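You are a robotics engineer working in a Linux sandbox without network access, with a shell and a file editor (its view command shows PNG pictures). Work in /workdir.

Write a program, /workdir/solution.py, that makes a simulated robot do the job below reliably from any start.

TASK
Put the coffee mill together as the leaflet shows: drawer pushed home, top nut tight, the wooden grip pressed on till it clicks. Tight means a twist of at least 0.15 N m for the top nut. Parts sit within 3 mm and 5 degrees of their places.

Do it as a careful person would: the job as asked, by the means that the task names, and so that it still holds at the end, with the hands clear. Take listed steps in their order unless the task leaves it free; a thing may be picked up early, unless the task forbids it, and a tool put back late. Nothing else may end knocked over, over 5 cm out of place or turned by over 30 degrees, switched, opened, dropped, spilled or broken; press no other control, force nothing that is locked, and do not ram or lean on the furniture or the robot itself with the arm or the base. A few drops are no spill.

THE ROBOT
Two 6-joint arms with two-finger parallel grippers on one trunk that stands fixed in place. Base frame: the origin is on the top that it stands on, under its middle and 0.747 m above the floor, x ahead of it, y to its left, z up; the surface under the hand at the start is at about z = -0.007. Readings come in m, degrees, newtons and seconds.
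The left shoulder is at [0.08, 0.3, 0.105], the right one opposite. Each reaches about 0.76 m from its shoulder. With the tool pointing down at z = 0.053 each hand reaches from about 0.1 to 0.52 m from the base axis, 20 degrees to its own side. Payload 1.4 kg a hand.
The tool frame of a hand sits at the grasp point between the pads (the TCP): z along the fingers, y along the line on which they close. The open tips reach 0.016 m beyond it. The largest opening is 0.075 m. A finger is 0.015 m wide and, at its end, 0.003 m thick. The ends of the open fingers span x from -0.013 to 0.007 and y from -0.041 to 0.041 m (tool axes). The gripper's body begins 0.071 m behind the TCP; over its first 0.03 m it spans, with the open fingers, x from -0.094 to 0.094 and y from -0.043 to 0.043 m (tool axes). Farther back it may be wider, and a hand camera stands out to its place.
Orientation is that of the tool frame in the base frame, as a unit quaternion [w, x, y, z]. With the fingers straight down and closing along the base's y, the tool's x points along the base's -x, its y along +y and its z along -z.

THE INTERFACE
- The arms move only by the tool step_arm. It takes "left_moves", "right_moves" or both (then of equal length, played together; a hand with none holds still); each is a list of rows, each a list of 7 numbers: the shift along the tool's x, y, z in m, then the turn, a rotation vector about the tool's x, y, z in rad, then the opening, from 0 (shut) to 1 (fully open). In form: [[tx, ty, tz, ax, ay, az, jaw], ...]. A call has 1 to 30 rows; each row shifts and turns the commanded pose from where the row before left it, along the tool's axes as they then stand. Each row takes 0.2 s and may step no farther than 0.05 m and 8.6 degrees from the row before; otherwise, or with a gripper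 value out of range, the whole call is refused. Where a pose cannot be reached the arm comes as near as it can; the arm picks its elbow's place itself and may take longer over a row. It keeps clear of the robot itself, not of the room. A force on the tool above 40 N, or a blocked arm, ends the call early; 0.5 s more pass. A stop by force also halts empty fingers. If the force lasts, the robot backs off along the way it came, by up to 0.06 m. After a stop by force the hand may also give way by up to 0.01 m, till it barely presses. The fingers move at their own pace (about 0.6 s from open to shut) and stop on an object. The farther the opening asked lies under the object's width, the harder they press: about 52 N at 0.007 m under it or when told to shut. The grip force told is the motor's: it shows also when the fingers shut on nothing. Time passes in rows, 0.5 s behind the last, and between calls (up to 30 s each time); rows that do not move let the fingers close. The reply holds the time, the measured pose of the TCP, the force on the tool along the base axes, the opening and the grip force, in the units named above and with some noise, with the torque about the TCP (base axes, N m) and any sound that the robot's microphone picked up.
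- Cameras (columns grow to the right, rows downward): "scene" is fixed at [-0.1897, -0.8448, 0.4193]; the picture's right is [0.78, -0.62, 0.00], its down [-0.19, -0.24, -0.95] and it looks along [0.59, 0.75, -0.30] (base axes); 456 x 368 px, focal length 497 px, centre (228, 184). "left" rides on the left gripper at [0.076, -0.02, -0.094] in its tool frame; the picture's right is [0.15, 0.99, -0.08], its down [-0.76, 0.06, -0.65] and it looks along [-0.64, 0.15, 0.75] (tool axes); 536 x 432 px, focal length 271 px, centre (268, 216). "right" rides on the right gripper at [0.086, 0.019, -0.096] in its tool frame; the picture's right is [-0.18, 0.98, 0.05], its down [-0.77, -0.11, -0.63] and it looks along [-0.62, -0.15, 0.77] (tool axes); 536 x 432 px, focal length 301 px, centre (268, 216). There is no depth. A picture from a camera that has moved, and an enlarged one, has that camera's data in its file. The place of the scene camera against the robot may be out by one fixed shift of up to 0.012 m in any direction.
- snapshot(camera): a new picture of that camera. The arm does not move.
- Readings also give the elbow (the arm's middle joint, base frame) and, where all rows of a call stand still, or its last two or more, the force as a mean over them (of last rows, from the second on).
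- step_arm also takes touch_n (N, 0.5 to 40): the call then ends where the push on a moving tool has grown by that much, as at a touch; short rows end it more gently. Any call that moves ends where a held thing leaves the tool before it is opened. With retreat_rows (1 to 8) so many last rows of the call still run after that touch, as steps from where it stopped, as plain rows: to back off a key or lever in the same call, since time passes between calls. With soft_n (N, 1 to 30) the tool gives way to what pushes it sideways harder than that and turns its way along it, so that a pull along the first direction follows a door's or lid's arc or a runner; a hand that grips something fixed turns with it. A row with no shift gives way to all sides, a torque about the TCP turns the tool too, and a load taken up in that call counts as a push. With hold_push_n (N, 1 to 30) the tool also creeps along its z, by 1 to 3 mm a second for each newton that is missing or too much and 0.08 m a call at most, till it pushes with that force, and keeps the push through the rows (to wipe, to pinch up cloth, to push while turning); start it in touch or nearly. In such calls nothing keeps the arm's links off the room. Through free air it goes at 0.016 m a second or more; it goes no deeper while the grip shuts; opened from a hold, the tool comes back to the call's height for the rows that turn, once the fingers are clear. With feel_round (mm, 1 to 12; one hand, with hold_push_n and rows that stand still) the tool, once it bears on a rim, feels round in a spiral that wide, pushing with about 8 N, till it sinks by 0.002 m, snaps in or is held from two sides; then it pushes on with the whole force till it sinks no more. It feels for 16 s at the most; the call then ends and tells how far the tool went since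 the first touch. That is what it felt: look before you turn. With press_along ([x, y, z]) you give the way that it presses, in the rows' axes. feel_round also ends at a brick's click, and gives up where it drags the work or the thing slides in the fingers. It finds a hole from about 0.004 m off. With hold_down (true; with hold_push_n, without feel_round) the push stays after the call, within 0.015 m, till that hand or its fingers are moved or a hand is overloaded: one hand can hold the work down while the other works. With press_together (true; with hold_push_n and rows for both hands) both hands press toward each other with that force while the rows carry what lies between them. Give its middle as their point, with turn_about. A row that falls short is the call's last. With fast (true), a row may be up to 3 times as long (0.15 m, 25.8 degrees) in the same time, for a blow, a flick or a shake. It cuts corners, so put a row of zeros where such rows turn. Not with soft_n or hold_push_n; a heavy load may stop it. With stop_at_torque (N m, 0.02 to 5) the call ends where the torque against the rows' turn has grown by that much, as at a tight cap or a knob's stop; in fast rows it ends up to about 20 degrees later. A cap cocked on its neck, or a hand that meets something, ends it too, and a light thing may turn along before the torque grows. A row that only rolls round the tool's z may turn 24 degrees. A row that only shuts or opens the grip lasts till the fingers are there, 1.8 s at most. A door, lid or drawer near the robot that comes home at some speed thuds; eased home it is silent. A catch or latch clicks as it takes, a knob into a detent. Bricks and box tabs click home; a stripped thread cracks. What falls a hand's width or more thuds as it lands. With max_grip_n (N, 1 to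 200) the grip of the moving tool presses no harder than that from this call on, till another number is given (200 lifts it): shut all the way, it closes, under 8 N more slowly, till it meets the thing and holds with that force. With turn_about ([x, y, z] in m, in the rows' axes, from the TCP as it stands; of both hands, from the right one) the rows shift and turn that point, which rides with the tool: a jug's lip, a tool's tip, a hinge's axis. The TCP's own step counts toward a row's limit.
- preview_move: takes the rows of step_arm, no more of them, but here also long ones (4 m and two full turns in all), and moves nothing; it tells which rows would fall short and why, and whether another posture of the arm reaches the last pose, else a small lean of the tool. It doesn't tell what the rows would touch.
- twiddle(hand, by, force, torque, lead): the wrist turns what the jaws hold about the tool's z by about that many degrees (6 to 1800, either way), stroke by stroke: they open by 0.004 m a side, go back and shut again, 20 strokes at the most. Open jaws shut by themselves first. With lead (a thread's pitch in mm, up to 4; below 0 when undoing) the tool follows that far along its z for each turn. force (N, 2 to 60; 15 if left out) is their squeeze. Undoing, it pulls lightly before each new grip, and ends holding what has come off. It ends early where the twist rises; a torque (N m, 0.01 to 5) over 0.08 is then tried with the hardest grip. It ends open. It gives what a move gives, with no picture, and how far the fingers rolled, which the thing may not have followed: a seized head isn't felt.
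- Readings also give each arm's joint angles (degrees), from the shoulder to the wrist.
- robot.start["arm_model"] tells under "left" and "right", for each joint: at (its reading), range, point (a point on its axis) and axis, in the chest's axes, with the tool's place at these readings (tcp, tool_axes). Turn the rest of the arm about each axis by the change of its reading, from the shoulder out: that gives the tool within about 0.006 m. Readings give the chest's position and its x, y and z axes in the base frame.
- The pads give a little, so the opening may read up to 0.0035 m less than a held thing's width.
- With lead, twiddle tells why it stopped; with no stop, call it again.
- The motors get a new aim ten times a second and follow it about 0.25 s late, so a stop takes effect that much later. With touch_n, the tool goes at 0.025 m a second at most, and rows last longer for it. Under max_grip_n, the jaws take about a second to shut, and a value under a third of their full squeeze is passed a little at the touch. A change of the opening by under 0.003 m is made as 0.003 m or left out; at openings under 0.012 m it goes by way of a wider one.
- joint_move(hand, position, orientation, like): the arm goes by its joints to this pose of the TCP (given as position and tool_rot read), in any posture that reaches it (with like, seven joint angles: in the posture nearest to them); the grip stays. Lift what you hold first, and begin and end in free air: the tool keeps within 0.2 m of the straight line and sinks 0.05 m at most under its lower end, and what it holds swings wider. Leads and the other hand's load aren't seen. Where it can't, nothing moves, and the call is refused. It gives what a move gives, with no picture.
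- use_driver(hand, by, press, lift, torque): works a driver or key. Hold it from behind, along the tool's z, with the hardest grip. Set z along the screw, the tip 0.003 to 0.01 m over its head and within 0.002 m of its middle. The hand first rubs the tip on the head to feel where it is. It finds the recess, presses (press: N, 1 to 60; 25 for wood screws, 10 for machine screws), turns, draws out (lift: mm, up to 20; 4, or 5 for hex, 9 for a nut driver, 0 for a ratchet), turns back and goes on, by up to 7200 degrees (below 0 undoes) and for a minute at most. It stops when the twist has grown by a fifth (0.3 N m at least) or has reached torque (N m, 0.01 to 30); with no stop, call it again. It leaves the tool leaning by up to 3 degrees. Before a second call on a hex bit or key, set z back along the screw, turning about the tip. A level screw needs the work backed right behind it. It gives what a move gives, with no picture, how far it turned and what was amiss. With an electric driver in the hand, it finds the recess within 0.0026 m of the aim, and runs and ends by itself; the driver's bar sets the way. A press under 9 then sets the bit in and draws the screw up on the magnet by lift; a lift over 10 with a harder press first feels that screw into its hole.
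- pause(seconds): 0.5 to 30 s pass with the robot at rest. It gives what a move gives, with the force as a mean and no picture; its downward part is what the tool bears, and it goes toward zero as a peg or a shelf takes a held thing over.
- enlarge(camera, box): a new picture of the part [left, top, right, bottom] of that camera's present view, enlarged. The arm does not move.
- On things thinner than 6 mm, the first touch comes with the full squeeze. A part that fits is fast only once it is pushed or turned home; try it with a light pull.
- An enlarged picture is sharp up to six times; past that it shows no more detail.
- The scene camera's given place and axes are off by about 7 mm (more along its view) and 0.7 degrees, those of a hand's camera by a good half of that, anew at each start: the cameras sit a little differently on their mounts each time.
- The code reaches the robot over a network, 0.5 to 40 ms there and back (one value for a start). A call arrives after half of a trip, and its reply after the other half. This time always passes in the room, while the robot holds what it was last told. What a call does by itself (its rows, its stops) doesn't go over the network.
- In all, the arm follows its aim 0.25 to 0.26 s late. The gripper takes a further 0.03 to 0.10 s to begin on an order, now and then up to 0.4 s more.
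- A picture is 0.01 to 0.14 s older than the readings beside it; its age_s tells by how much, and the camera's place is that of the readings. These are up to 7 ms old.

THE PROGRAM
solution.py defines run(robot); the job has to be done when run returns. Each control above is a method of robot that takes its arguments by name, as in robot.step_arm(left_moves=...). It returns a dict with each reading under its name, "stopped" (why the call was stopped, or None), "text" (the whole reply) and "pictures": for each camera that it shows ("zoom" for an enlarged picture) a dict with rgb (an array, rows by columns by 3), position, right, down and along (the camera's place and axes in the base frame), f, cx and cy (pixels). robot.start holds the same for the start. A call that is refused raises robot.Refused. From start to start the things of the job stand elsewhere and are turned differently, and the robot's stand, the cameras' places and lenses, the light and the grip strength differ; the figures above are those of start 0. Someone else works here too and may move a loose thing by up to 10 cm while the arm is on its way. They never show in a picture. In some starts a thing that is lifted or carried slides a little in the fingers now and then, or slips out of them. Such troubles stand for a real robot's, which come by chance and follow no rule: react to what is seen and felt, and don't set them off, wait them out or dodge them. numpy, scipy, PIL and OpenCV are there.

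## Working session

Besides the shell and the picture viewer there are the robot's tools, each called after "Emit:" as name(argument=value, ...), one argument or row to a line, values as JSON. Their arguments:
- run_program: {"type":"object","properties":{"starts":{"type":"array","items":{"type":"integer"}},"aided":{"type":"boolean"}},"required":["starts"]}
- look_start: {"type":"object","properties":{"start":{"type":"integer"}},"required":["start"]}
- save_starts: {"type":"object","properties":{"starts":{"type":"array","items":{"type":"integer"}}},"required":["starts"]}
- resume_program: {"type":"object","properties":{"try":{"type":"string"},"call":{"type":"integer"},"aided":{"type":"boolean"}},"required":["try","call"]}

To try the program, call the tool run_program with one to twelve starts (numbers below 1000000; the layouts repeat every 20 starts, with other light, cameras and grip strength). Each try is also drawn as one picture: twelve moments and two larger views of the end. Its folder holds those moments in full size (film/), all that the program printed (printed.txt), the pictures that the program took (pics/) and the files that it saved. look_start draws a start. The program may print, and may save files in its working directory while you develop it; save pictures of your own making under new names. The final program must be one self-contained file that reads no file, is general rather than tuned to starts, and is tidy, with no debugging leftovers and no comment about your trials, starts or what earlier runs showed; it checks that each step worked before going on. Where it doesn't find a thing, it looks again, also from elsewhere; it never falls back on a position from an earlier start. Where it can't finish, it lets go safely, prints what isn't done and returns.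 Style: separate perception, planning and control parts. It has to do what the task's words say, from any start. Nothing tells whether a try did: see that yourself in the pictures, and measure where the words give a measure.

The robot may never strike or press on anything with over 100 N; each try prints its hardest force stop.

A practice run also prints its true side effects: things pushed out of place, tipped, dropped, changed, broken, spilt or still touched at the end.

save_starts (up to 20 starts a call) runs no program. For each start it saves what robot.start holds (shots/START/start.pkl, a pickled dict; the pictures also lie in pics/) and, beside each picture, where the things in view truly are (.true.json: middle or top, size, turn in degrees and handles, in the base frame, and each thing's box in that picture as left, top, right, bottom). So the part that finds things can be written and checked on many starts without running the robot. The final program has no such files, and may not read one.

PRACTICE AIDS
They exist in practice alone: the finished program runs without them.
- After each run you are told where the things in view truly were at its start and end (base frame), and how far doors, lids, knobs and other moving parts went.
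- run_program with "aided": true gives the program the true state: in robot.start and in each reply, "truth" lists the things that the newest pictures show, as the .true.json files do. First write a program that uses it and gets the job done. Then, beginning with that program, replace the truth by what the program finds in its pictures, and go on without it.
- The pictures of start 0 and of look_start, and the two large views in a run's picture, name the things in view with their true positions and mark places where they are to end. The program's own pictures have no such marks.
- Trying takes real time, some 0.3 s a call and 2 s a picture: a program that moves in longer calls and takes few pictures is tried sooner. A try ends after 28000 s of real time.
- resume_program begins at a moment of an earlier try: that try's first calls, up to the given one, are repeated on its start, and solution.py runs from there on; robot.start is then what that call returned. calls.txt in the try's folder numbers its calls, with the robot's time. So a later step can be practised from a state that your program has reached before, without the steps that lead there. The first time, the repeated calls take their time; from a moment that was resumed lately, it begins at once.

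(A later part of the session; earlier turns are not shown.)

```bash
cd /workdir && cat src/50_planning.py
```

```text
# ---------------------------------------------------------------------------
# Planning: clearance, routes and viewpoints
# ---------------------------------------------------------------------------

FINGER_POINTS = np.array([(x, y, z) for z in (16, 9, 2, -11, -22, -34, -46)
                          for x in np.linspace(7, np.interp(-z, (-16, 11, 34, 46), (-10, -28, -58, -94)), 2 + (16 - z) // 15)
                          for y in (0, np.interp(-z, (-16, 11, 46), (3, 6, 21)))]) * MM
HAND_BALLS = np.array([(x, y, -70, 22) for x in (-84, -58, -32, -6) for y in (-45, -15, 15, 45)]
                      + [(-44, 0, z, 37) for z in (-110, -145, -180)] + [(-82, 0, -100, 26), (10, 0, -118, 14),
                                                                         (45, 0, -113, 16)]) * MM
TRUNK_BALLS = np.array([(-0.12 * z, 0, z, 0.058) for z in np.arange(0, 0.7, 0.05)])
FOOT_BALLS = np.array([(0, 0, 0, 0.065), *((0, y, -0.075, 0.065) for y in (-0.06, 0, 0.06))])  # from an arm's shoulder
FAR = 0.06  # clearances beyond this count as this


def joint_room(q):
    """How far the joints stay from their limits; negative or NaN where they can't get there."""
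    return np.minimum(q - JOINT_MIN, JOINT_MAX - q).min(-1)


def arm_balls(arm, q):
    """Balls (centre and radius) that cover an arm, but for its fingers."""
    joints = apply(arm.calibration.base, arm_points(q))
    shares = [(0, s) for s in (0.4, 0.6, 0.8)] + [(1, s) for s in np.linspace(0, 1, 6)] + [(2, 0.6)]
    links = np.stack([joints[..., k, :] * (1 - s) + joints[..., k + 1, :] * s for k, s in shares], -2)
    wrist_motor = joints[..., 3:, :] - 0.065 * (turn(2, q[..., 0]) @ turn(1, q[..., 1:4].sum(-1)))[..., None, :3, 0]
    camera = apply(arm.calibration.mount, [0, 0, -13 * MM])
    hand = apply(arm.pose_at(q), np.vstack([HAND_BALLS[:, :3], camera]))
    return as_balls(np.concatenate([links, wrist_motor, hand], -2),
                    np.r_[np.full(len(shares), 0.05), 0.048, HAND_BALLS[:, 3], 0.023])


def as_balls(points, radii=0.0):
    return np.concatenate([points, np.broadcast_to(radii, points.shape[:-1])[..., None]], -1)


def finger_balls(arm, q, gap):
    one = FINGER_POINTS + [0, gap / 2, 0]
    return as_balls(apply(arm.pose_at(q), np.vstack([one, one * [1, -1, 1]])))


def cover(arm, q, gap):
    """Balls that cover a whole arm."""
    return np.concatenate([arm_balls(arm, q), finger_balls(arm, q, gap)[..., ::3, :] + [0, 0, 0, 3 * MM]], -2)


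def apart(balls, others):
    """For each row of balls, the least distance to any of the other balls."""
    others = np.reshape(others, (-1, 4))
    gaps = (cdist(balls[..., :3].reshape(-1, 3), others[:, :3]) - others[:, 3]).min(1)
    return (gaps.reshape(balls.shape[:-1]) - balls[..., 3]).min(-1)


def nearest(bodies, balls):
    """For each row of balls, the least distance to any of the bodies."""
    points, radii = balls[..., :3], balls[..., 3]
    out = np.full(points.shape[:-1], FAR)
    for body in bodies:
        corners = body.corners()
        beyond = np.maximum(corners.min(0) - points, points - corners.max(0)).max(-1)
        near = beyond - radii < np.minimum(out.min(-1, keepdims=True), FAR / 2)
        if near.any():
            out[near] = np.minimum(out[near], body.distance(points[near]) - radii[near])
    return out.min(-1)


def shortfall(value, least, enough):
    """A cost that is 0 where there is enough of something, 1 at the least that will do and infinite below it."""
    return np.where(value >= least, np.maximum(enough - value, 0) / (enough - least), np.inf)


def posture_cost(arm, q):
    """What it costs for joints to be near their limits, or for the arm to reach far; worst of the first axis."""
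    reach = norm(tool_pose(q)[..., :2, 3], axis=-1).max(0)
    room = np.minimum(joint_room(q), joint_room(q - arm.calibration.errors[:6]) + 1 * DEG).min(0)
    return 1.8 * shortfall(room, 4 * DEG, 16 * DEG) + np.fmax(reach - 0.42, 0) / 0.08


def levelled(q, verticals):
    """The postures with the tool turned on the spot till given directions (tool axes) point up, where that is in reach."""
    tools = tool_pose(q)
    axes = np.cross(unit(verticals), tools[:, 2, :3])
    angles = np.arctan2(norm(axes, axis=1), (unit(verticals) * tools[:, 2, :3]).sum(1))
    tools[:, :3, :3] @= Rotation.from_rotvec(unit(axes) * angles[:, None]).as_matrix()
    level = joints_for(tools)
    return np.where(np.isfinite(level).all(1, keepdims=True), level, q)


def forced_sway(starts, ends):
    """How far the joints' limits make a load tip halfway between two postures."""
    verticals = tool_pose(starts)[:, 2, :3] + tool_pose(ends)[:, 2, :3]
    return np.maximum(5 * DEG - joint_room(levelled((starts + ends) / 2, verticals)), 0)


def cheapest(options):
    return min(options, key=lambda option: option.cost, default=None)


def distance_from_site(sites, points):
    """How far some points are from the ground that the mill, its drawer and the hand behind that need."""
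    local = apply(inverse(sites), points) / MM
    lane = np.where(local[..., 2] > 14, 155, 100)
    beyond = [np.abs(local[..., :2]) - 64, np.stack([np.abs(local[..., 0]) - 35, np.abs(local[..., 1] + lane) - lane], -1)]
    return norm(np.maximum(beyond, 0), axis=-1).min((0, 2)) * MM


@contextlib.contextmanager
def supposing(thing, attribute, value):
    """Plans as if something were otherwise."""
    real = getattr(thing, attribute)
    setattr(thing, attribute, value)
    try:
        yield
    finally:
        setattr(thing, attribute, real)


class Planner:
    """Finds postures and routes that keep an arm clear of everything."""

    def __init__(self, scene, arms):
        self.scene, self.arms = scene, list(arms)
        self.random = np.random.default_rng(1)
        self.whim = 0.0  # how much chance goes into the choices, so that one that keeps failing isn't repeated
        postures = self.random.uniform(np.array([-110, -45, 30, 10, -75, -110]) * DEG,
                                       np.array([110, 60, 140, 82, 75, 110]) * DEG, (150000, 6))
        tools = tool_pose(postures)
        sound = (tools[:, 2, 2] < -0.2) & (np.abs(tools[:, 2, 3] - 0.12) < 0.18) & (norm(tools[:, :2, 3], axis=1) > 0.16)
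        self.postures, self.tools = postures[sound], tools[sound]

    def other(self, arm):
        return next(other for other in self.arms if other is not arm)

    def clearance(self, arm, q, gap=None, load=None, part=None):
        """Least distance of the arm from all else, for each posture; `load` is a body posed in the tool frame.

        With `part`, the hand is about to take or place that part: the fingers may then come close to things,
        the load may touch what it goes on, and the other arm is taken to make way.
        """
        if gap is None:
            gap = arm.opening if arm.load is None else arm.gap
        solid, tips = arm_balls(arm, q), finger_balls(arm, q, gap)
        bodies = [body for body in self.scene.parts.values() if body not in (arm.load, part)]
        slack = 0 if part is None else 3 * MM
        out = np.minimum(nearest(bodies + [part] * (load is None and slack > 0), solid), nearest(bodies, tips) + slack)
        if load is not None:
            carried = as_balls(apply(arm.pose_at(q), load.skin()))
            passed = [body for body in bodies if not slack or body not in self.scene.stack]
            out = np.minimum(out, nearest(passed, carried))
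            tips = np.concatenate([tips, carried], -2)
        balls = np.concatenate([solid, tips], -2)
        room = self.scene.room.distance(balls[..., :3]) + slack * min(self.whim, 2)
        above_table = balls[..., 2] + 3 * slack * (balls[..., 3] == 0)
        other = self.other(arm)
        robot = [TRUNK_BALLS, FOOT_BALLS + [*arm.shoulder, 0], FOOT_BALLS + [*other.shoulder, 0.02]]
        if part is None:
            robot.append(cover(other, other.q, other.gap))
        moving = np.concatenate([solid[:, 3:], tips[:, ::3]], -2)
        folded = norm(moving[:, 8:, None, :3] - solid[:, None, :3, :3], axis=-1) - moving[:, 8:, 3:] - solid[0, 0, 3]
        return np.min([out, (np.minimum(room, above_table) - balls[..., 3]).min(1), apart(moving, np.vstack(robot)),
                       folded.min((1, 2))], axis=0)

    def route(self, arm, goal, margin=18 * MM):
        """Joint waypoints to a posture, which keep a load level. Near its ends the route may be as tight as they are."""
        load = None if arm.load is None else arm.load.at(arm.hold)
        ends = np.array([arm.q, goal])
        if not joint_room(goal) > 0:
            raise Trouble(f"a pose is out of the {arm.side} arm's reach")
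        tight = self.clearance(arm, ends, load=load) - 1.5 * MM
        weights = np.array([1, 1, 1, 0.6, 0.5, 0.3])
        verticals = unit(np.linspace(*tool_pose(ends)[:, 2, :3], 120))

        def free(a, b):
            q = np.linspace(a, b, 2 + int(norm((b - a) * weights) / (2 * DEG)))
            need = np.minimum(margin, (tight + 0.06 * norm((q[:, None] - ends) * weights, axis=-1)).min(1))
            return all(np.all(self.clearance(arm, q[k::4], load=load) >= need[k::4]) for k in (0, 2, 1, 3) if k < len(q))

        def sway(q):
            return np.arccos((tool_pose(q)[..., 2, :3] @ verticals[::7].T).max(-1).clip(-1, 1)) * (load is not None)

        if sway(ends.mean(0)) < 8 * DEG and free(*ends):
            return [goal]
        raised = arm.joints_at(lifted(arm.pose_at(ends)[:, None], np.array([0.04, 0.09, 0.15]))).reshape(-1, 6)
        nodes = np.vstack([ends, raised[np.isfinite(raised).all(1)]])
        known = {}
        for scatter, most_sway in zip((0.15, 0.3, 0.5, 0.8), np.array([12, 17, 28, 180]) * DEG):
            fresh = (ends[0] + np.linspace(-0.1, 1.1, len(verticals))[:, None] * (ends[1] - ends[0])
                     + self.random.normal([0, -0.5, -0.3, 0, 0, 0], size=(len(verticals), 6)) * scatter)
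            nodes = np.vstack([nodes, fresh if load is None or most_sway > 1 else levelled(fresh, verticals)])
            nodes[2:] = np.clip(nodes[2:], JOINT_MIN + 5 * DEG, JOINT_MAX - 5 * DEG)
            sways = np.maximum(sway((nodes + nodes[:, None]) / 2), np.maximum.outer(sway(nodes), sway(nodes)))
            costs = (cdist(nodes * weights, nodes * weights) + 0.05 + 8 * sways ** 2) * (sways < most_sway)
            shut = self.clearance(arm, nodes, load=load) < np.r_[-1, -1, np.full(len(nodes) - 2, margin)]
            costs[shut] = costs[:, shut] = 0
            for _ in range(120):
                for (i, j), is_free in known.items():
                    costs[i, j] = costs[j, i] = costs[i, j] * is_free
                before = dijkstra(costs, indices=1, return_predecessors=True)[1]
                if before[0] < 0:
                    break
                chain = [0]
                while chain[-1] != 1:
                    chain.append(before[chain[-1]])
                for pair in itertools.pairwise(chain):
                    if pair not in known:
                        known[pair] = free(*nodes[list(pair)])
                if all(known[pair] for pair in itertools.pairwise(chain)):
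                    return list(nodes[chain[1:]])
        raise Trouble(f"no free way for the {arm.side} arm")

    def viewpoint(self, arm, points, distance, elevation, merit=None, blockers=(), keep_off=None, floor=0.06):
        """A free posture from which the hand's camera sees the points.

        `merit` rates the directions from the points to the camera; the arm stays away from the balls `keep_off`
        and above the height `floor`.
        """
        cameras = arm.calibration.base @ self.tools @ arm.calibration.mount
        middle = np.mean(points, axis=0)
        local, offset = apply(inverse(cameras), middle), cameras[:, :3, 3] - middle
        across, down = (local[:, :2] / np.maximum(local[:, 2:], 1e-6)).T
        score = (-((norm(offset, axis=1) - distance) / 0.08) ** 2
                 - ((np.arcsin(unit(offset)[:, 2]) - elevation) / (18 * DEG)) ** 2
                 - 0.3 * norm(self.postures - arm.q, axis=1) + (merit(unit(offset)) if merit else 0))
        score -= 40 * (np.maximum(np.abs(across) - 0.5, 0) + np.maximum(np.abs(down + 0.25) - 0.2, 0)).clip(max=1)
        score += self.random.uniform(0, 2 * self.whim, len(score))
        best, best_score = None, -np.inf
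        for batch in np.argsort(-score)[:6000].reshape(-1, 20):
            if score[batch[0]] < best_score:
                break
            balls = cover(arm, self.postures[batch], 0)
            good = (balls[..., 2] - balls[..., 3])[:, 3:].min(1) > floor
            if keep_off is not None:
                good &= apart(balls, keep_off) > 0.04
            if good.any():
                good &= self.clearance(arm, self.postures[batch], 0) > 22 * MM
            for k in batch[good]:
                score[k] -= 12 * np.mean(np.any([body.hides(points, cameras[k, :3, 3]) for body in blockers], axis=0))
                if score[k] > best_score:
                    best, best_score = k, score[k]
        if best is None:
            raise Trouble(f"no place for the {arm.side} camera to look from")
        dbg("viewpoint", best_score, level=2)  #DBG
        return self.postures[best]

    def effort(self, arm, paths, gap, part, least=4 * MM):
        """What each of some tool paths to a part costs an arm."""
        q = arm.joints_at(paths.swapaxes(0, 1))
        costs = posture_cost(arm, q) + self.random.uniform(0, self.whim, len(paths))
        live = np.isfinite(costs)
        if live.any():
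            space = np.min([self.clearance(arm, some[live], gap, part=part) for some in q], axis=0)
            costs[live] += 2.2 * shortfall(space, least, 3 * least + 3 * MM)
        return costs

    def reach(self, paths, grasps, part):
        """Of some tool paths to a part, one for each of the grasps, the best as a transfer of the bare tool, or None."""
        totals = {arm: grasps.costs + self.effort(arm, paths, grasps.width, part) for arm in self.arms}
        return cheapest(Transfer(arm, grasps.tools[total.argmin()], grasps.width, paths[total.argmin()], total.min())
                        for arm, total in totals.items() if np.isfinite(total.min()))

    def taking(self, arm, body, grasps, least=1.5 * MM):
        tools = body.pose @ grasps.tools
        paths = np.stack([lifted(tools, hover_height(body, tools)), tools], 1)
        return self.effort(arm, paths, opening_for(grasps.width), body, least)

    def transfer(self, body, grasps, ways, way_costs=0.0):
        """The best arm, grasp and way, or None. A way lists the part's poses from free air to its place."""
        found, weight = [], WEIGHTS.get(self.scene.name_of(body), 0)
        for arm in [arm for arm in self.arms if arm.load is body] or self.arms:
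            if arm.load is body:
                grasps = Grasps(inverse(arm.hold)[None], np.zeros(1), grasps.width)
            puts = arm.joints_at(ways.swapaxes(0, 1)[:, :, None] @ grasps.tools)
            costs = grasps.costs + np.reshape(way_costs, (-1, 1)) + posture_cost(arm, puts)
            if arm.load is not body:
                live = np.isfinite(costs).any(0)
                costs[:, live] += self.taking(arm, body, replace(grasps, tools=grasps.tools[live]))
                way, grasp = np.nonzero(np.isfinite(costs))
                takes = arm.joints_at(lifted(body.pose @ grasps.tools, 30 * MM))
                if len(way):
                    costs[way, grasp] += (1 + weight) * forced_sway(takes[grasp], puts[0, way, grasp]) / (40 * DEG)
            order = np.argsort(costs, axis=None)[:min(200, np.isfinite(costs).sum())]
            for way, grasp in zip(*np.unravel_index(order, costs.shape)):
                load = body.at(inverse(grasps.tools[grasp]))
                if self.clearance(arm, puts[:, way, grasp], grasps.width + 8 * MM, load, body).min() > 3 * MM:
                    found.append(Transfer(arm, grasps.tools[grasp], grasps.width, ways[way], costs[way, grasp]))
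                    break
        return cheapest(found)

    def fitting(self, name):
        """The transfer that brings a part to its place on the mill, or None."""
        body = self.scene.parts[name]
        return self.transfer(body, grasps_for(name, body), ways_for(name, self.scene.parts))

    def push(self):
        """The fingertips' way behind the drawer's knob, from well clear of it to just beyond home."""
        options, parts = pushers(), self.scene.parts
        out, up = drawer_out(parts["mill"], parts["drawer"].pose), misplacement("drawer", parts)[1] / MM
        paths = drawer_pose(parts["mill"], [out + 24, out + 8, -6], [8, up, 0]) @ options.tools[:, None]
        return self.reach(paths, options, parts["drawer"])

    def clamp(self):
        options, parts = clamps(self.scene.parts["crank"]), self.scene.parts
        paths = parts["crank"].pose @ options.tools[:, None] @ lifted(np.eye(4), np.array([-40 * MM, 0]))
        return self.reach(paths, options, parts["grip"])

    def nut_work(self):
        """How to turn the nut and hold the crank back, so that the crank's end stays where it is easy to reach."""
        mill, crank, nut = (self.scene.parts[name] for name in ("mill", "crank", "nut"))
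        found = []
        for arm, side, pitch in itertools.product(self.arms, np.array([0, -15, 15]) * DEG, np.array([30, 36]) * DEG):
            helper, yaw = self.other(arm), heading(arm.shoulder - nut.middle()) + side
            way = lifted(nut_tools(nut, yaw, pitch), np.array([28 * MM, 0]))
            q = arm.joints_at(np.concatenate([way, nut_tools(nut, yaw + STROKE, pitch)]))
            cost = posture_cost(arm, q) + (abs(side) + 3 * pitch - 90 * DEG) / (60 * DEG)
            if not np.isfinite(cost) or self.clearance(arm, q, opening_for(24 * MM), part=nut).min() < 5 * MM:
                continue
            swept = cover(arm, q, opening_for(24 * MM))
            for azimuth in heading(helper.shoulder - nut.middle()) + np.arange(-45, 46, 10) * DEG:
                post = post_tools(mill, azimuth)
                post_q = helper.joints_at(post)
                total = cost + posture_cost(helper, post_q) + shortfall(abs(wrap(azimuth - heading(crank.pose[:3, 0]))), 17 * DEG, 25 * DEG)
                if np.isfinite(total):
                    total += (2 * shortfall(apart(cover(helper, post_q, 0), swept).min(), 8 * MM, 30 * MM)
                              + shortfall(self.clearance(helper, post_q, 0, part=crank).min(), 6 * MM, 20 * MM))
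                if np.isfinite(total):
                    found.append(NutWork(arm, way, yaw, pitch, post, azimuth, total))
        return cheapest(found)

    def site(self, fixed):
        """Where the mill should stand, and the names of the parts in the way there; `fixed` ones have to stay."""
        mill = self.scene.parts["mill"]
        grid = np.meshgrid(np.arange(0.255, 0.42, 0.015), np.arange(-0.12, 0.13, 0.015), 0, ALL_ROUND)
        sites = np.concatenate([[mill.pose], (shift(np.stack(grid[:3], -1)) @ turn(2, grid[3])).reshape(-1, 4, 4)])
        reach = np.max([norm(sites[:, :2, 3] - arm.shoulder[:2], axis=1) for arm in self.arms], axis=0)
        costs = np.maximum(reach - 0.39, 0) / 0.025 + norm(sites[:, :2, 3] - mill.pose[:2, 3], axis=1) / 0.3
        costs[1:] += 1.6 + np.abs(wrap(heading(sites[1:, :3, 0]) - heading(mill.pose[:3, 0]))) / np.pi
        costs += shortfall(self.scene.room.distance(apply(sites, mill.shape.skin)).min(1), 18 * MM, 50 * MM)
        live = np.isfinite(costs)
        with supposing(self.scene, "parts", {}):
            costs[live] += np.min([sum(self.effort(arm, lane_tools(mill.at(sites[live, None]), up), 0, mill.at(shift(-UP)), least)
                                       for up, least in ((0, 5 * MM), (45, 14 * MM))) for arm in self.arms], axis=0)
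        crowding = {name: 1.2 * np.minimum(shortfall(distance_from_site(sites, body.skin()), 16 * MM, 45 * MM), 1)
                    for name, body in self.scene.parts.items() if body not in self.scene.stack}
        costs += sum(some * (1 + 9 * (name in fixed) * some ** 4) for name, some in crowding.items())
        best = np.inf, None, []
        for k in np.argsort(costs)[:40]:
            if costs[k] < best[0] - 0.3:
                names = sorted((name for name in crowding if self.hinders(name, mill.at(sites[k]))), key="drawer".__eq__)
                total = costs[k] + sum(20 if name in fixed else 1.2 - crowding[name][k] for name in names)
                best = min(best, (total, sites[k], names), key=lambda option: option[0])
        if best[1] is None:
            raise Trouble("no place where the mill could be worked on")
        dbg("site", best[1][:3, 3] / MM, heading(best[1][:3, 0]) / DEG, "cost", best[0], costs[0], best[2])  #DBG
        return best[1:]

    def hinders(self, name, mill):
        """Whether a part would be in the way of a mill and its drawer, or too near it to be taken."""
        body, hopper = self.scene.parts[name], self.scene.parts["hopper"]
        space = distance_from_site(mill.pose[None], body.skin())[0]
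        if space < 16 * MM or space > 0.1 or name == "holder":
            return space < 16 * MM
        tower = {"mill": mill}
        if name not in ("drawer", "shaft", "ring", "hopper"):
            tower["hopper"] = hopper.at(stacked(mill, [SEATED["hopper"] + 10])[0, 0])
        with supposing(self.scene, "parts", tower):
            return min(self.taking(arm, body, grasps_for(name, body), 5 * MM).min() for arm in self.arms) > 2.2

    def mill_move(self, site):
        """The transfer that brings the mill to its site, turned as nearly right as one grasp allows."""
        mill = self.scene.parts["mill"]
        ways = lifted((site @ turn(2, ALL_ROUND))[:, None], np.array([25 * MM, 0]))
        return self.transfer(mill, grasps_for("mill", mill), ways, 2 * np.abs(wrap(ALL_ROUND)) + 2 * (ALL_ROUND > 0))

    def aside(self, name, site):
        """The transfer that sets a part down clear of the mill's site, where it is easy to take.

        What has tipped over is stood up if one grasp will do; what is upside down is first tipped onto its side.
        """
        body = self.scene.parts[name]
        tip = min(RESTS[name], key=lambda tip: abs(tip * DEG - lean(body.pose)))
        axes = apply(turn(2, heading(body.pose[:3, 2])) @ turn(1, np.unique([min(tip, 110), RESTS[name][0]]) * DEG), UP)
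        models = [body.at(aligned(body.pose, axis)) for axis in axes]
        rests = np.array([shift(-model.middle() * [1, 1, 0]) @ settled(model) for model in models])
        radius = max(norm(body.at(rest).skin()[:, :2], axis=1).max() for rest in rests)
        spots = ground_cells(np.array([[0.1, -0.6], [0.5, 0.61]]), 0.02).reshape(-1, 3)
        others = np.vstack([other.skin() for other in self.scene.parts.values() if other is not body])
        space = np.min([cdist(spots[:, :2], others[:, :2]).min(1), distance_from_site(shift(-spots) @ site, [[0, 0, 0]]),
                        self.scene.room.bare(spots)], axis=0) - radius
        reach = np.min([norm(spots[:, :2] - arm.shoulder[:2], axis=1) for arm in self.arms], axis=0)
        costs = (2 * shortfall(space, 12 * MM, 60 * MM) + ((reach - 0.3) / 0.09) ** 2
                 + norm(spots[:, :2] - body.middle()[:2], axis=1) / 0.3)
        found = []
        for _ in range(10):
            k = costs.argmin()
            if costs[k] >= min([move.cost - 1 for move in found], default=np.inf):
                break
            poses = shift(spots[k]) @ turn(2, ALL_ROUND[::2]) @ rests[:, None]
            ways = lifted(poses.reshape(-1, 1, 4, 4), np.array([30 * MM, 0]))
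            way_costs = costs[k] + np.concatenate([self.follow_up(name, some, site) for some in poses])
            found += filter(None, (self.transfer(body, grasps, ways, way_costs + 0.7 * min(rank, 1))
                                   for rank, grasps in enumerate([grasps_for(name, body), *spare_grasps(name, body)])))
            costs[norm(spots - spots[k], axis=1) < 0.07] = np.inf
        return cheapest(found)

    def follow_up(self, name, poses, site):
        """What it will cost to fit a part from each of some poses all round, if need be after turning it once more."""
        parts, arms, costs = self.scene.parts, [copy.copy(arm) for arm in self.arms], []
        for arm in arms:
            arm.load = None
        for pose in poses[:1] if name in ROUND and lean(poses[0]) < 5 * DEG else poses:
            with supposing(parts["mill"], "pose", site), supposing(parts[name], "pose", pose), supposing(self, "arms", arms):
                costs.append(getattr(self.fitting(name), "cost", 12))
        turns = np.abs(wrap(ALL_ROUND[::2] - ALL_ROUND[::2, None]))
        return (costs + 3 * (turns > 0) + turns).min(1)
```

```bash
cd /workdir && cat tmp/a.py; cat dev/ld.py; cat st; cat sm; cat dev/t.py; cat src/21_shapes.py
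```

```text
from ld import *
import draw,lib,sys,time
ims=[]
for run,call,name,tn in (('054_134',565,'ring','ring burr'),('054_131',635,'ring','ring burr'),('054_131',731,'ring','ring burr'),('054_134',670,'ring','ring burr')):
    job,truth=load(run,call,'vol'); vol=job.volume; t=truth[tn]; sc=job.scene
    c=np.array(t['centre'])+job.parts['mill'].middle()-truth['mill body']['centre']; print(c/MM)
    m=Body(SHAPES[name],turn(0,np.pi/2)); m.pose=settled(m)
    others=[b for n,b in sc.parts.items() if n!=name]
    free=lambda p: (nearest(others,as_balls(p[:,None]))>.7*m.middle()[2])&(sc.room.distance(p)>.5*m.middle()[2])
    t0=time.time(); print((vol.busy_spots(m,free,6)[:,:2]/MM).tolist().__repr__()[:0],np.round(vol.busy_spots(m,free,6)[:,:2]/MM).astype(int).tolist(),time.time()-t0)
import harness as H,glob,lib
from lib import *
def load(run,call,kind='ck'):
    job,truth,start=H.Un(open('/workdir/runs/%s/%s_%04d.pkl'%(run.replace('_start','_').replace('_','_start'),kind,call),'rb')).load()
    job.scene.fallen=getattr(job.scene,'fallen',set()); job.planner.whim=getattr(job.planner,'whim',0)
    return job,truth
#!/bin/bash
# st "ARGS": dev stub
cat > /workdir/solution.py <<EOF
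import sys; sys.path.insert(0,'/workdir/dev')
from t import *
def run(robot): full(robot,$1)
EOF
#!/usr/bin/env python3
"""compact summary of runs: sm 038 [start...]"""
import sys,glob,re
for d in sorted(glob.glob('/workdir/runs/%s*'%sys.argv[1].replace('_','_start'))):
    out=[];low=[];F=[]
    for l in open(d+'/log.txt'):
        w=l.replace('[',' ').replace(']',' ').split()
        if len(w)<3: continue
        k=w[2]
        if k=='take': out.append('\n %s %s%s %.1f'%(w[0],w[3],w[4][0].upper(),float(w[5])))
        elif k=='out': out.append('o%.0f'%float(w[3]))
        elif k=='seat': out.append('s%.1f'%float(w[5]))
        elif k=='placed': out.append('P(%s)'%' '.join(w[4:7]))
        elif k=='TROUBLE': out.append('!!%s %s'%(w[0],' '.join(w[3:])[:70]))
        elif k=='MOVED': out.append('<%s MOVED %s>'%(w[0],' '.join(w[3:]).replace(',','')))
        elif k=='NUDGED': out.append('<%s %s>'%(w[0],' '.join(w[4:])))
        elif k=='TEXT' and 'stopped' not in l and ('so far' not in l or 'heard' in l): out.append('{%s}'%' '.join(w[3:])[-70:])
        elif k=='flats': out.append('flats %.0f'%((float(w[3])-float(w[w.index('yaw')+1])+30)%60-30) if 'yaw' in w else '')
        elif k=='crank': out.append('crank %.0f'%((float(w[3])-float(w[w.index('yaw')+1])+180)%360-180) if 'yaw' in w else '')
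        elif k=='stroke': out.append(('\n strokes ' if w[3]=='1' else '')+'%d'%round(100*float(w[4])))
        elif k=='hard': out.append(('|' if w[3]=='1' else '')+'h%d'%round(100*float(w[4])))
        elif k=='squeeze': out.append('q%s:%.1f'%(w[3],float(w[4])))
        elif k=='fit' and float(w[5])<.5: low.append('%s:%s %s'%(w[0],w[4],w[5]))
    print(d[-12:],' '.join(out)); print(' low',', '.join(low[:14]))
import harness as H, lib, traceback, time
from lib import *
from harness import dbg,dbg_mark,rel
def start(robot,resume=None): return H.begin(robot,resume)
def dropper(drops):
    enter=Handler.enter
    def f(s,arm,way,opening=0):
        name=s.scene.name_of(arm.load) if arm.load is not None else None
        if name not in drops: return enter(s,arm,way,opening)
        share=drops.pop(name); route=s.planner.route(arm,arm.joints_at(way[0]))
        path=np.vstack([paced(a,b,.9) for a,b in itertools.pairwise([arm.q,*route])]); k=int(share*len(path)); path=path[:k+3]
        rows=arm.rows(arm.aims_along(path))
        for r in rows[-4:]: r[6]=min(1,(arm.gap+.012)/.075)
        for i in range(0,len(rows),30): s.rig.reply=s.rig.robot.step_arm(**{arm.side+'_moves':rows[i:i+30]})
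        arm.update(s.rig.reply); dbg('TEXT dropped',name,arm.load.pose[:3,3]/MM); s.rig.set_gap(arm,0)
        raise Trouble('dropped')
    Handler.enter=f
def full(robot,resume=None,until=None,attempts=None,drops=None):
    if isinstance(drops,str):
        rnd=np.random.default_rng(int(abs(np.sum(robot.start['left_position'])*1e4+np.sum(robot.start['right_tool_rot'])*1e6)))
        drops={n:rnd.uniform(.15,.7) for n in drops.split()}
    if drops: dropper(dict(drops))
    if isinstance(resume,list):
        from ld import load
        def off(r):
            j=load(*r)[0]; return sum(norm(a.read-read_joints(a.side,robot.start)) for a in j.arms)
        resume=min(resume,key=off)
    P,job=H.begin(robot,resume); t0=time.time()
    if attempts: lib.ATTEMPTS=attempts
    try:
        if job is None: job=Assembly(P); job.survey(); job.title=job.steps()[0][0]
        for a in job.arms: a.anchored=getattr(a,'anchored',False)
        job.planner.whim=0; job.doubted=set(); job.scene.fallen=getattr(job.scene,'fallen',job.scene.lost-{'mill','holder'})
        steps=job.steps(); k=[s[0] for s in steps].index(job.title)
        if resume and job.count: job.recover()
        for s in steps[k:]:
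            if until and until in s[0]: job.title=s[0]; dbg_mark(job,s[0]); return
            job.attempt(*s)
        job.finish(); print('DONE')
    except Trouble as e: print('GAVE UP',job.title,e)
    except Exception: print(traceback.format_exc()[-900:])
    finally: print(P.n,'calls %.0fs'%(time.time()-t0))
SHAPES = {
    "mill": Shape(
        Block((-62.7, 62.7), (-54, 62.7), (3.5, 13), 2.5),
        *(Lathe([(0, 0), (7, 0), (7, 3.5), (0, 3.5)], (x, y, 0)) for x in (-47, 47) for y in (-42, 47)),
        Block((-60.8, 60.8), (-60.8, 60.8), (79, 90), 2.5, bore=31),
        Block((-53, -29.5), (-53, 53), (13, 79)),
        Block((29.5, 53), (-53, 53), (13, 79)),
        Block((-29.5, 29.5), (-53, -44), (49, 79)),
        Block((-29.5, 29.5), (44, 53), (13, 79)),
        Lathe([(16, 79), (32, 79), (32, 90), (29.3, 90), (29.3, 101), (27.4, 103), (22.1, 103), (21, 101.9),
               (21, 90), (16, 90)], slot=4.5),
        Block((-29.5, 29.5), (-8, 8), (58, 68), bore=5.5),
        Lathe([(3.9, 58), (7, 58), (7, 68), (3.9, 68)])),
    "drawer": Shape(
        Block((-28.5, 28.5), (0, 7.3), (0, 34.7)),
        *(prism([(23.8 * side, 7.3), (28.3 * side, 7.3), (28.3 * side, 91), (26.3 * side, 96.8),
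                 (23.8 * side, 96.8)], (0, 32.8)) for side in (1, -1)),
        Block((-23.8, 23.8), (92.1, 96.8), (0, 31)),
        Block((-23.8, 23.8), (7.3, 92.1), (0, 3.8)),
        Lathe([(0, 0), (3.2, 0), (3.2, 5), (7.4, 9.6), (7.4, 14.4), (4.5, 17.4), (0, 17.4)], (0, 0, 18.5), np.pi / 2)),
    "holder": Shape(Block((-28.6, 28.6), (-28.6, 28.6), (0, 24.7), 1.5)),
    "shaft": Shape(
        Lathe([(0, 0), (3, 0), (3, 20.7), (13.2, 20.7), (13.2, 24), (5.6, 47.6), (4.8, 47.6), (4.8, 118.5),
               (0, 118.5)]),
        Convex(hexagon(7.6, (118.5, 127.4)) + hexagon(5.5, (129.9,))),
        Lathe([(0, 129.9), (2.9, 129.9), (2.9, 138.4), (1.9, 140), (0, 140)])),
    "ring": Shape(
        Lathe([(15, 0), (20.6, 0), (20.6, 21), (17.6, 21), (12.9, 2.6)]),
        Block((20, 27.5), (-2.6, 2.6), (3, 11)),
        Block((-27.5, -20), (-2.6, 2.6), (3, 11))),
    "hopper": Shape(
        Lathe([(30.3, 0), (33.7, 0), (33.7, 22.7), (39.1, 33), (42, 46), (42.9, 61), (40.8, 61), (40, 46), (37.1, 34),
               (30.3, 23)]),
        Lathe([(5.4, 39), (9.9, 39), (9.9, 50), (5.4, 50)])),
    "lid": Shape(Lathe([(5.5, 5.8), (37, 5.8), (37, 0), (39.5, 0), (39.5, 5.8), (43.7, 5.8), (43.7, 8.7), (11.4, 8.7),
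                        (11.4, 22), (5.5, 22)])),
    "collar": Shape(Lathe([(5.2, 0), (14, 0), (14, 10.7), (6.3, 10.7), (5.2, 9.6)])),
    "crank": Shape(
        Lathe([(4.2, 0), (10.5, 0), (10.5, 11.2), (4.2, 11.2)]),
        Block((9, 74), (-5.5, 5.5), (0.3, 7.3), 0.8),
        Lathe([(0, 0), (8.3, 0), (8.3, 8.1), (2.9, 8.1), (2.9, 25.7), (1.8, 27.5), (0, 27.5)], (80.2, 0, 0))),
    "nut": Shape(Lathe([(0, 11), (3.1, 11), (3.1, 1), (4.1, 0), (7.6, 0), (7.6, 3.7), (11.7, 6), (11.7, 15.8),
                        (10.1, 18.1), (0, 18.1)])),
    "grip": Shape(Lathe([(0, 0), (8.5, 0), (8.1, 6), (11.5, 14), (12.9, 19.5), (13, 26), (10.2, 31.5), (5.2, 34.4),
                         (0, 34.4)])),
}
ROUND = ("hopper", "lid", "collar", "nut")  # parts that look the same from every side
```

```bash
cd /workdir && cat src/32_fit.py; sed -n 1,110p src/30_calibration.py
```

```text
# ---------------------------------------------------------------------------
# Perception: fitting shape models to the edges in pictures
# ---------------------------------------------------------------------------

def spread(across, up, tip, yaw):
    """Standard deviations of a pose, from mm and degrees."""
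    return np.array([across * MM, across * MM, up * MM, tip * DEG, tip * DEG, yaw * DEG])


def sample(image, pixels):
    """The image's values at (rows, columns, 2) pixel positions; zero outside it."""
    return cv2.remap(image, pixels.astype(np.float32), None, cv2.INTER_LINEAR)


def gradients(view):
    """The picture's gradient tensor (xx, xy, yy) over brightness and colour, in units of its grain."""
    if "gradients" not in view.cache:
        red, green, blue = np.log(view.rgb.astype(np.float32) + 25).transpose(2, 0, 1)
        tensor = 0
        for channel, blur, floor in (((red + green + blue) / 3, 0.8, 0.0045), (red - blue, 1.1, 0.003),
                                     (green - (red + blue) / 2, 1.1, 0.002)):
            smooth = cv2.GaussianBlur(channel, (0, 0), blur)
            dx, dy = (cv2.Scharr(smooth, cv2.CV_32F, k, 1 - k, scale=1 / 32) for k in (1, 0))
            grain = max(1.3 * float(np.percentile(np.hypot(dx, dy)[::3, ::3], 30)), floor)
            tensor = tensor + np.dstack([dx * dx, dx * dy, dy * dy]) / grain ** 2
        view.cache["gradients"] = tensor
    return view.cache["gradients"]


def edge_strength(view, pixels, normals):
    """How clearly the picture changes across, and not along, an edge."""
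    xx, xy, yy = sample(gradients(view), pixels).transpose(2, 0, 1)
    nx, ny = normals.T[:, :, None].astype(np.float32)
    across = np.maximum(xx * nx * nx + 2 * xy * nx * ny + yy * ny * ny, 0)
    return np.maximum(np.sqrt(across) - 1.5 * np.sqrt(np.maximum(xx + yy - across, 0)) - 1, 0)


@dataclass
class Outline:
    """The visible edge samples of one body in one picture."""
    rows: np.ndarray
    points: np.ndarray
    pixels: np.ndarray
    normals: np.ndarray
    slopes: np.ndarray  # pixels along the normal per metre that the point moves
    weights: np.ndarray


def outline(body, view, blockers=(), limit=400):
    edges = body.shape.edges
    sight = apply(inverse(body.pose), view.pose[:3, 3]) / body.scale - edges[:, :3]
    first, second = (np.einsum("ij,ij->i", edges[:, k:k + 3], sight) > 0 for k in (6, 9))
    rows = np.flatnonzero((first != second) | (first & second & (edges[:, 12] > 0)))
    edges, rim = edges[rows], (first != second)[rows]
    outward = unit(edges[:, 6:9] + edges[:, 9:12])
    sideways = unit(np.cross(edges[:, 3:6], sight[rows]))
    outward[rim] = (sideways * np.sign((sideways * outward).sum(1, keepdims=True)))[rim]
    points = apply(body.pose, (edges[:, :3] + edges[:, 13:] * outward) * body.scale)
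    pixels, depth = view.project(points)
    keep = np.flatnonzero(view.contains(pixels, 3) & (depth > 0.02))
    keep = keep[::1 + len(keep) // (2 * limit)]
    for blocker in (body, *(b for b in blockers if b is not body)):
        probes = points[keep] + 0.3 * MM * outward[keep] @ body.pose[:3, :3].T
        keep = keep[~blocker.hides(probes, view.pose[:3, 3])]
    points, pixels = points[keep], pixels[keep]
    ahead, _ = view.project(points + 1e-4 * edges[keep, 3:6] @ body.pose[:3, :3].T)
    normals = unit(ahead - pixels)[:, ::-1] * [1, -1]
    local = np.c_[normals * view.f, -((pixels - view.centre) * normals).sum(1)] / depth[keep, None]
    weights = np.where(rim, 1.0, np.where(edges[:, 13] > 0, 0.15, 0.7))[keep]
    return Outline(rows[keep], points, pixels, normals, local @ view.pose[:3, :3].T, weights)


@dataclass(eq=False)
class Freedom:
    """Bodies or views that may move together, about a pivot, within a spread (base axes)."""
    members: list
    spread: np.ndarray
    pivot: np.ndarray = None

    def __post_init__(self):
        self.pivot = np.array(self.members[0].pose[:3, 3] if self.pivot is None else self.pivot)

    def move(self, twist):
        motion = about(self.pivot, from_twist(twist))
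        self.pivot = self.pivot + twist[:3]
        for member in self.members:
            member.pose = motion @ member.pose


def camera_freedoms(views):
    return [Freedom([view], spread(1.2, 1.2, 0.2, 0.2)) for view in views]


class Fit:
    """Moves bodies and cameras within their freedoms till the models' edges lie on the pictures'."""

    def __init__(self, bodies, views, freedoms, blockers=(), scale_spread=0.0):
        self.bodies, self.views, self.freedoms = bodies, views, freedoms
        self.blockers = [blocker for blocker in blockers if blocker not in bodies]
        self.spread = np.concatenate([f.spread for f in freedoms] + [[scale_spread]])
        self.state = np.zeros(len(self.spread))  # in units of the spread
        self.random = np.random.default_rng(0)

    def poses(self):
        return [(member, member.pose) for freedom in self.freedoms for member in freedom.members]

    def run(self, search=True):
        if search:
            self.measure(None)
            self.move(self.search())
        for tolerances in ((4, 3, 2, 2), (1.5, 1, 1, 1)):
            self.measure(3 * tolerances[0])
            self.move(self.settle(tolerances))
        return self

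    def measure(self, reach):
        """Reads the edge strength along each sample's normal, and how each freedom moves the sample."""
        self.outlines, slopes = [], []
        for view in self.views:
            for body in self.bodies:
                line = outline(body, view, self.bodies + self.blockers + view.gripper() + view.others)
                columns = [np.c_[line.slopes, np.cross(line.points - f.pivot, line.slopes)]
                           * ((body in f.members) - (view in f.members)) for f in self.freedoms]
                growth = (line.slopes * (line.points - body.pose[:3, 3])).sum(1, keepdims=True)
                if len(line.points):
                    self.outlines.append((body, view, line))
                    slopes.append(np.hstack(columns + [growth]) * self.spread)
        if not slopes:
            raise Trouble("the thing looked for isn't in view")
        self.slopes = np.vstack(slopes)
        self.weights = np.concatenate([line.weights for _, _, line in self.outlines])
        per_metre = np.concatenate([norm(line.slopes, axis=1) for _, _, line in self.outlines])
        self.blur = np.hypot(0.6, 0.17 * MM * per_metre)  # pixels by which a right match may be off
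        wanted = 2.7 * np.percentile(norm(self.slopes, axis=1), 90) if reach is None else reach * self.blur.max()
        self.reach = int(np.clip(wanted, 4, 110))
        steps = np.arange(-self.reach, self.reach + 1)[:, None]
        self.strength = np.vstack([edge_strength(view, line.pixels[:, None] + steps * line.normals[:, None],
                                                 line.normals) for _, view, line in self.outlines])

    def search(self):
        """A particle search over all freedoms, from coarse to fine."""
        pick = np.sort(self.random.permutation(len(self.slopes))[:450])
        slopes, strength = self.slopes[pick].astype(np.float32), self.strength[pick]
        merit = strength / (strength + 3) * self.weights[pick, None].astype(np.float32)
        blur = self.blur[pick]
        values, axes = np.linalg.eigh((slopes / blur[:, None]).T @ (slopes / blur[:, None]) / len(pick))
        particles = self.random.normal(size=(900, len(self.state))) * self.random.uniform(0.2, 1.3, (900, 1))
        start = (np.arange(len(pick)) * merit.shape[1]).astype(np.int32)
        for width in np.geomspace(max(0.45 * np.sqrt(values.sum()), 1.5), 1.2, 9):
            field_ = np.zeros_like(merit)
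            sizes = np.round(width * blur).astype(int)
            for size in np.unique(sizes):
                wide = ndimage.maximum_filter1d(merit[sizes == size], size + 1, axis=1)
                field_[sizes == size] = ndimage.uniform_filter1d(wide, 2 * size + 1, axis=1)
            field_[:, [0, -1]] = field_.mean(1, keepdims=True)
            at = np.clip(particles.astype(np.float32) @ slopes.T + (self.reach + 0.5), 0, 2 * self.reach)
            score = 160 * field_.ravel()[at.astype(np.int32) + start].mean(1) - 0.5 * (particles ** 2).sum(1)
            best = particles[np.argsort(-score)[:40]]
            jitter = np.minimum(0.35, 0.45 * width / np.sqrt(np.maximum(values, 1e-9)))
            noise = self.random.normal(size=(560, len(jitter))) * self.random.uniform(0.2, 1, (560, 1)) * jitter
            particles = np.vstack([best, best[(40 * self.random.random(560) ** 2).astype(int)] + noise @ axes.T])
            particles -= particles @ axes[:, values < 1e-3] @ axes[:, values < 1e-3].T
        return best[0]

    def settle(self, tolerances):
        """Robust least squares on the nearest clear edge of each sample."""
        left, here, right = self.strength[:, :-2], self.strength[:, 1:-1], self.strength[:, 2:]
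        merit = np.where((here > left) & (here >= right), here / (here + 3), 0)
        offsets = np.arange(1 - self.reach, self.reach) + np.clip(
            0.5 * (right - left) / np.maximum(2 * here - left - right, 1e-6), -0.5, 0.5)
        rows, step = np.arange(len(merit)), np.zeros(len(self.state))
        for tolerance in tolerances:
            miss = (offsets - (self.slopes @ step)[:, None]) / (tolerance * self.blur[:, None])
            likely = merit / (1 + 0.5 * miss ** 2) ** 2
            best = likely.argmax(1)
            weight = 0.5 * self.weights * likely[rows, best] / (tolerance * self.blur) ** 2
            step = np.linalg.solve(self.slopes.T * weight @ self.slopes + np.eye(len(step)),
                                   self.slopes.T @ (weight * offsets[rows, best]) - self.state)
        self.misses = offsets[rows, best] - self.slopes @ step
        self.hits = np.minimum(2 * merit[rows, best], 1) * (np.abs(self.misses) < 1.6 * self.blur)
        return step

    def move(self, step):
        self.state += step
        change = step * self.spread
        for k, freedom in enumerate(self.freedoms):
            freedom.move(change[6 * k:6 * k + 6])
        for body in self.bodies:
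            body.scale *= 1 + change[-1]

    def tally(self, body=None, where=None):
        """How many of a body's edge samples are confirmed, and how many are in view; `where` picks by x, y, z (mm)."""
        chosen = np.concatenate([np.full(len(line.rows), body in (None, owner))
                                 & (where is None or where(*(owner.shape.edges[line.rows, :3] / MM).T))
                                 for owner, _, line in self.outlines])
        return (self.hits * self.weights)[chosen].sum(), self.weights[chosen].sum()

    def support(self, body=None, where=None):
        """The share of a body's visible edges that the pictures confirm."""
        confirmed, visible = self.tally(body, where)
        return confirmed / (visible + 4)


def restore(poses):
    for thing, pose in poses:
        thing.pose = pose


def best_fit(bodies, views, freedoms, blockers, least, yaws=(), where=None):
    """Fits ever more loosely till the bodies are well confirmed; None, with nothing moved, if the first one never is.

    It is the first freedom that is loosened and, for several bodies, the second. With `yaws`, the first is also
    tried turned by each of them, and the edges picked by `where` decide.
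    """
    best, best_score, best_poses = None, -np.inf, []
    for slacks in [(1, 1), (2.5, 1), (6, 1)] + [(1, 5)] * (len(bodies) > 1):
        for yaw in yaws if len(yaws) and max(slacks) < 5 else [0]:
            own = [replace(freedom, spread=freedom.spread * slack)
                   for freedom, slack in zip(freedoms, itertools.chain(slacks, itertools.repeat(1)))]
            fit = Fit(bodies, views, own, blockers)
            own[0].move(np.r_[0, 0, 0, yaw * bodies[0].pose[:3, 2]])
            score = fit.run().support() + fit.support(bodies[0]) + 2 * fit.support(bodies[0], where) - 0.03 * max(slacks)
            if score > best_score:
                best, best_score, best_poses = fit, score, fit.poses()
            restore(fit.before)
        if best.support(bodies[0]) > least + 0.2 and best.support() > 0.5:
            break
    dbg_fit(best)  #DBG
    if best.support(bodies[0]) < least:
        return None
    restore(best_poses)
    return best
# ---------------------------------------------------------------------------
# Perception: pictures and self-calibration
# ---------------------------------------------------------------------------

SAG = np.array([0, 0.04, 0.04, 0.33, 1.1, 1.5]) * DEG  # per N m of gravity torque
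BACKLASH = np.array([0.17, 0.03, 0.03, 0.04, 0.06, 0.06]) * DEG
JOINT_NOISE = np.array([0.08, 0.04, 0.04, 0.05, 0.06, 0.06]) * DEG
ERROR_SPREAD = np.tile(np.r_[np.array([0.7, 0.5, 0.5, 2, 2, 2]) * DEG,  # joint offsets
                             [4 * MM] * 3, [0.4 * DEG] * 3,  # camera mount
                             [4 * MM] * 3, np.array([0.4, 0.4, 0.01]) * DEG], 2)  # arm base
ERRORS = len(ERROR_SPREAD)


@dataclass
class Calibration:
    """What turns an arm's motor readings into the true poses of its tool and camera."""
    side: str
    told_base: np.ndarray
    told_mount: np.ndarray
    errors: np.ndarray = field(default_factory=lambda: np.zeros(ERRORS // 2))

    @property
    def mount(self):
        return self.told_mount @ from_twist(self.errors[6:12])

    @property
    def base(self):
        return self.told_base @ from_twist(self.errors[12:])

    def joints(self, read, play):
        return read + self.errors[:6] + SAG * gravity_torques(read) - BACKLASH * play


class View:
    """One hand camera picture, with the arm's state when it was taken."""

    def __init__(self, picture, calibration, read, play, gap):
        self.rgb = np.ascontiguousarray(picture["rgb"])
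        self.f = picture["f"]
        self.centre = np.array([picture["cx"], picture["cy"]]) - 0.5
        self.size = np.array(self.rgb.shape[1::-1])
        self.side, self.calibration = calibration.side, calibration
        self.read, self.play, self.gap = read.copy(), play.copy(), gap
        self.others = []  # bodies of the other hand that may be in the picture
        self.cache = {}
        self.locate()

    def locate(self, joint_error=0.0):
        self.q = self.calibration.joints(self.read, self.play) + joint_error
        self.pose = self.calibration.base @ tool_pose(self.q) @ self.calibration.mount

    def gripper(self):
        """The fingers and the palm of the hand that carries the camera."""
        return gripper_bodies(self.pose @ inverse(self.calibration.mount), self.gap)[:3]

    def project(self, points):
        """Pixels and depths of base-frame points."""
        local = apply(inverse(self.pose), points)
        slopes = local[..., :2] / np.maximum(local[..., 2:], 0.1 * norm(local[..., :2], axis=-1, keepdims=True))
        return slopes * self.f + self.centre, local[..., 2]

    def contains(self, pixels, margin=0):
        return np.all((pixels >= margin) & (pixels <= self.size - 1 - margin), -1)

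    def open_area(self):
        """Mask of the pixels that the camera's own gripper doesn't cover."""
        mask = np.full(self.rgb.shape[:2], 255, np.uint8)
        for body in self.gripper():
            self.blank(mask, apply(body.pose, np.vstack([s.corners for s in body.shape.solids])), self.f / 15)
        return mask

    def blank(self, mask, points, margin):
        """Clears a mask within the outline of some points, and so many pixels around it."""
        pixels, depth = self.project(points)
        if depth.max() > 0.02:
            hull = cv2.convexHull(pixels.astype(np.int32))
            cv2.fillConvexPoly(mask, hull, 0)
            cv2.polylines(mask, [hull], True, 0, int(2 * margin))


def find_features(view):
    """Viewing rays (camera axes, z = 1) and descriptors of a picture's SIFT points."""
    grey = cv2.cvtColor(view.rgb, cv2.COLOR_RGB2GRAY)
    sift = cv2.SIFT_create(900, contrastThreshold=0.02, enable_precise_upscale=True)
    points, descriptors = sift.detectAndCompute(grey, view.open_area())
    if len(points) < 5:
        return np.zeros((0, 3)), np.zeros((0, 128), np.float32)
    rays = (np.array([p.pt for p in points]) - view.centre) / view.f
    return np.c_[rays, np.ones(len(rays))], np.sqrt(descriptors / descriptors.sum(1, keepdims=True))


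def match_features(descriptors):
    """Index pairs of distinctive mutual matches, counted through all pictures."""
    first = np.cumsum([0] + [len(d) for d in descriptors])
    pairs = [np.zeros((0, 2), int)]
    for i, j in itertools.combinations(range(len(descriptors)), 2):
        if len(descriptors[i]) and len(descriptors[j]):
            distance = 1 - descriptors[i] @ descriptors[j].T
            rows, best = np.arange(len(distance)), distance.argmin(1)
            mutual, nearest = distance.argmin(0)[best] == rows, distance[rows, best]
            distance[rows, best] = 1
            good = mutual & (nearest < 0.62 * distance.min(1))
            if good.sum() >= 8:
                pairs.append(np.c_[rows[good] + first[i], best[good] + first[j]])
    return np.vstack(pairs)


def camera_jacobians(views):
    """Each camera's shift and turn (base axes) per calibration error of the two arms."""
    out = np.zeros((len(views), 6, 2, ERRORS // 2))
```

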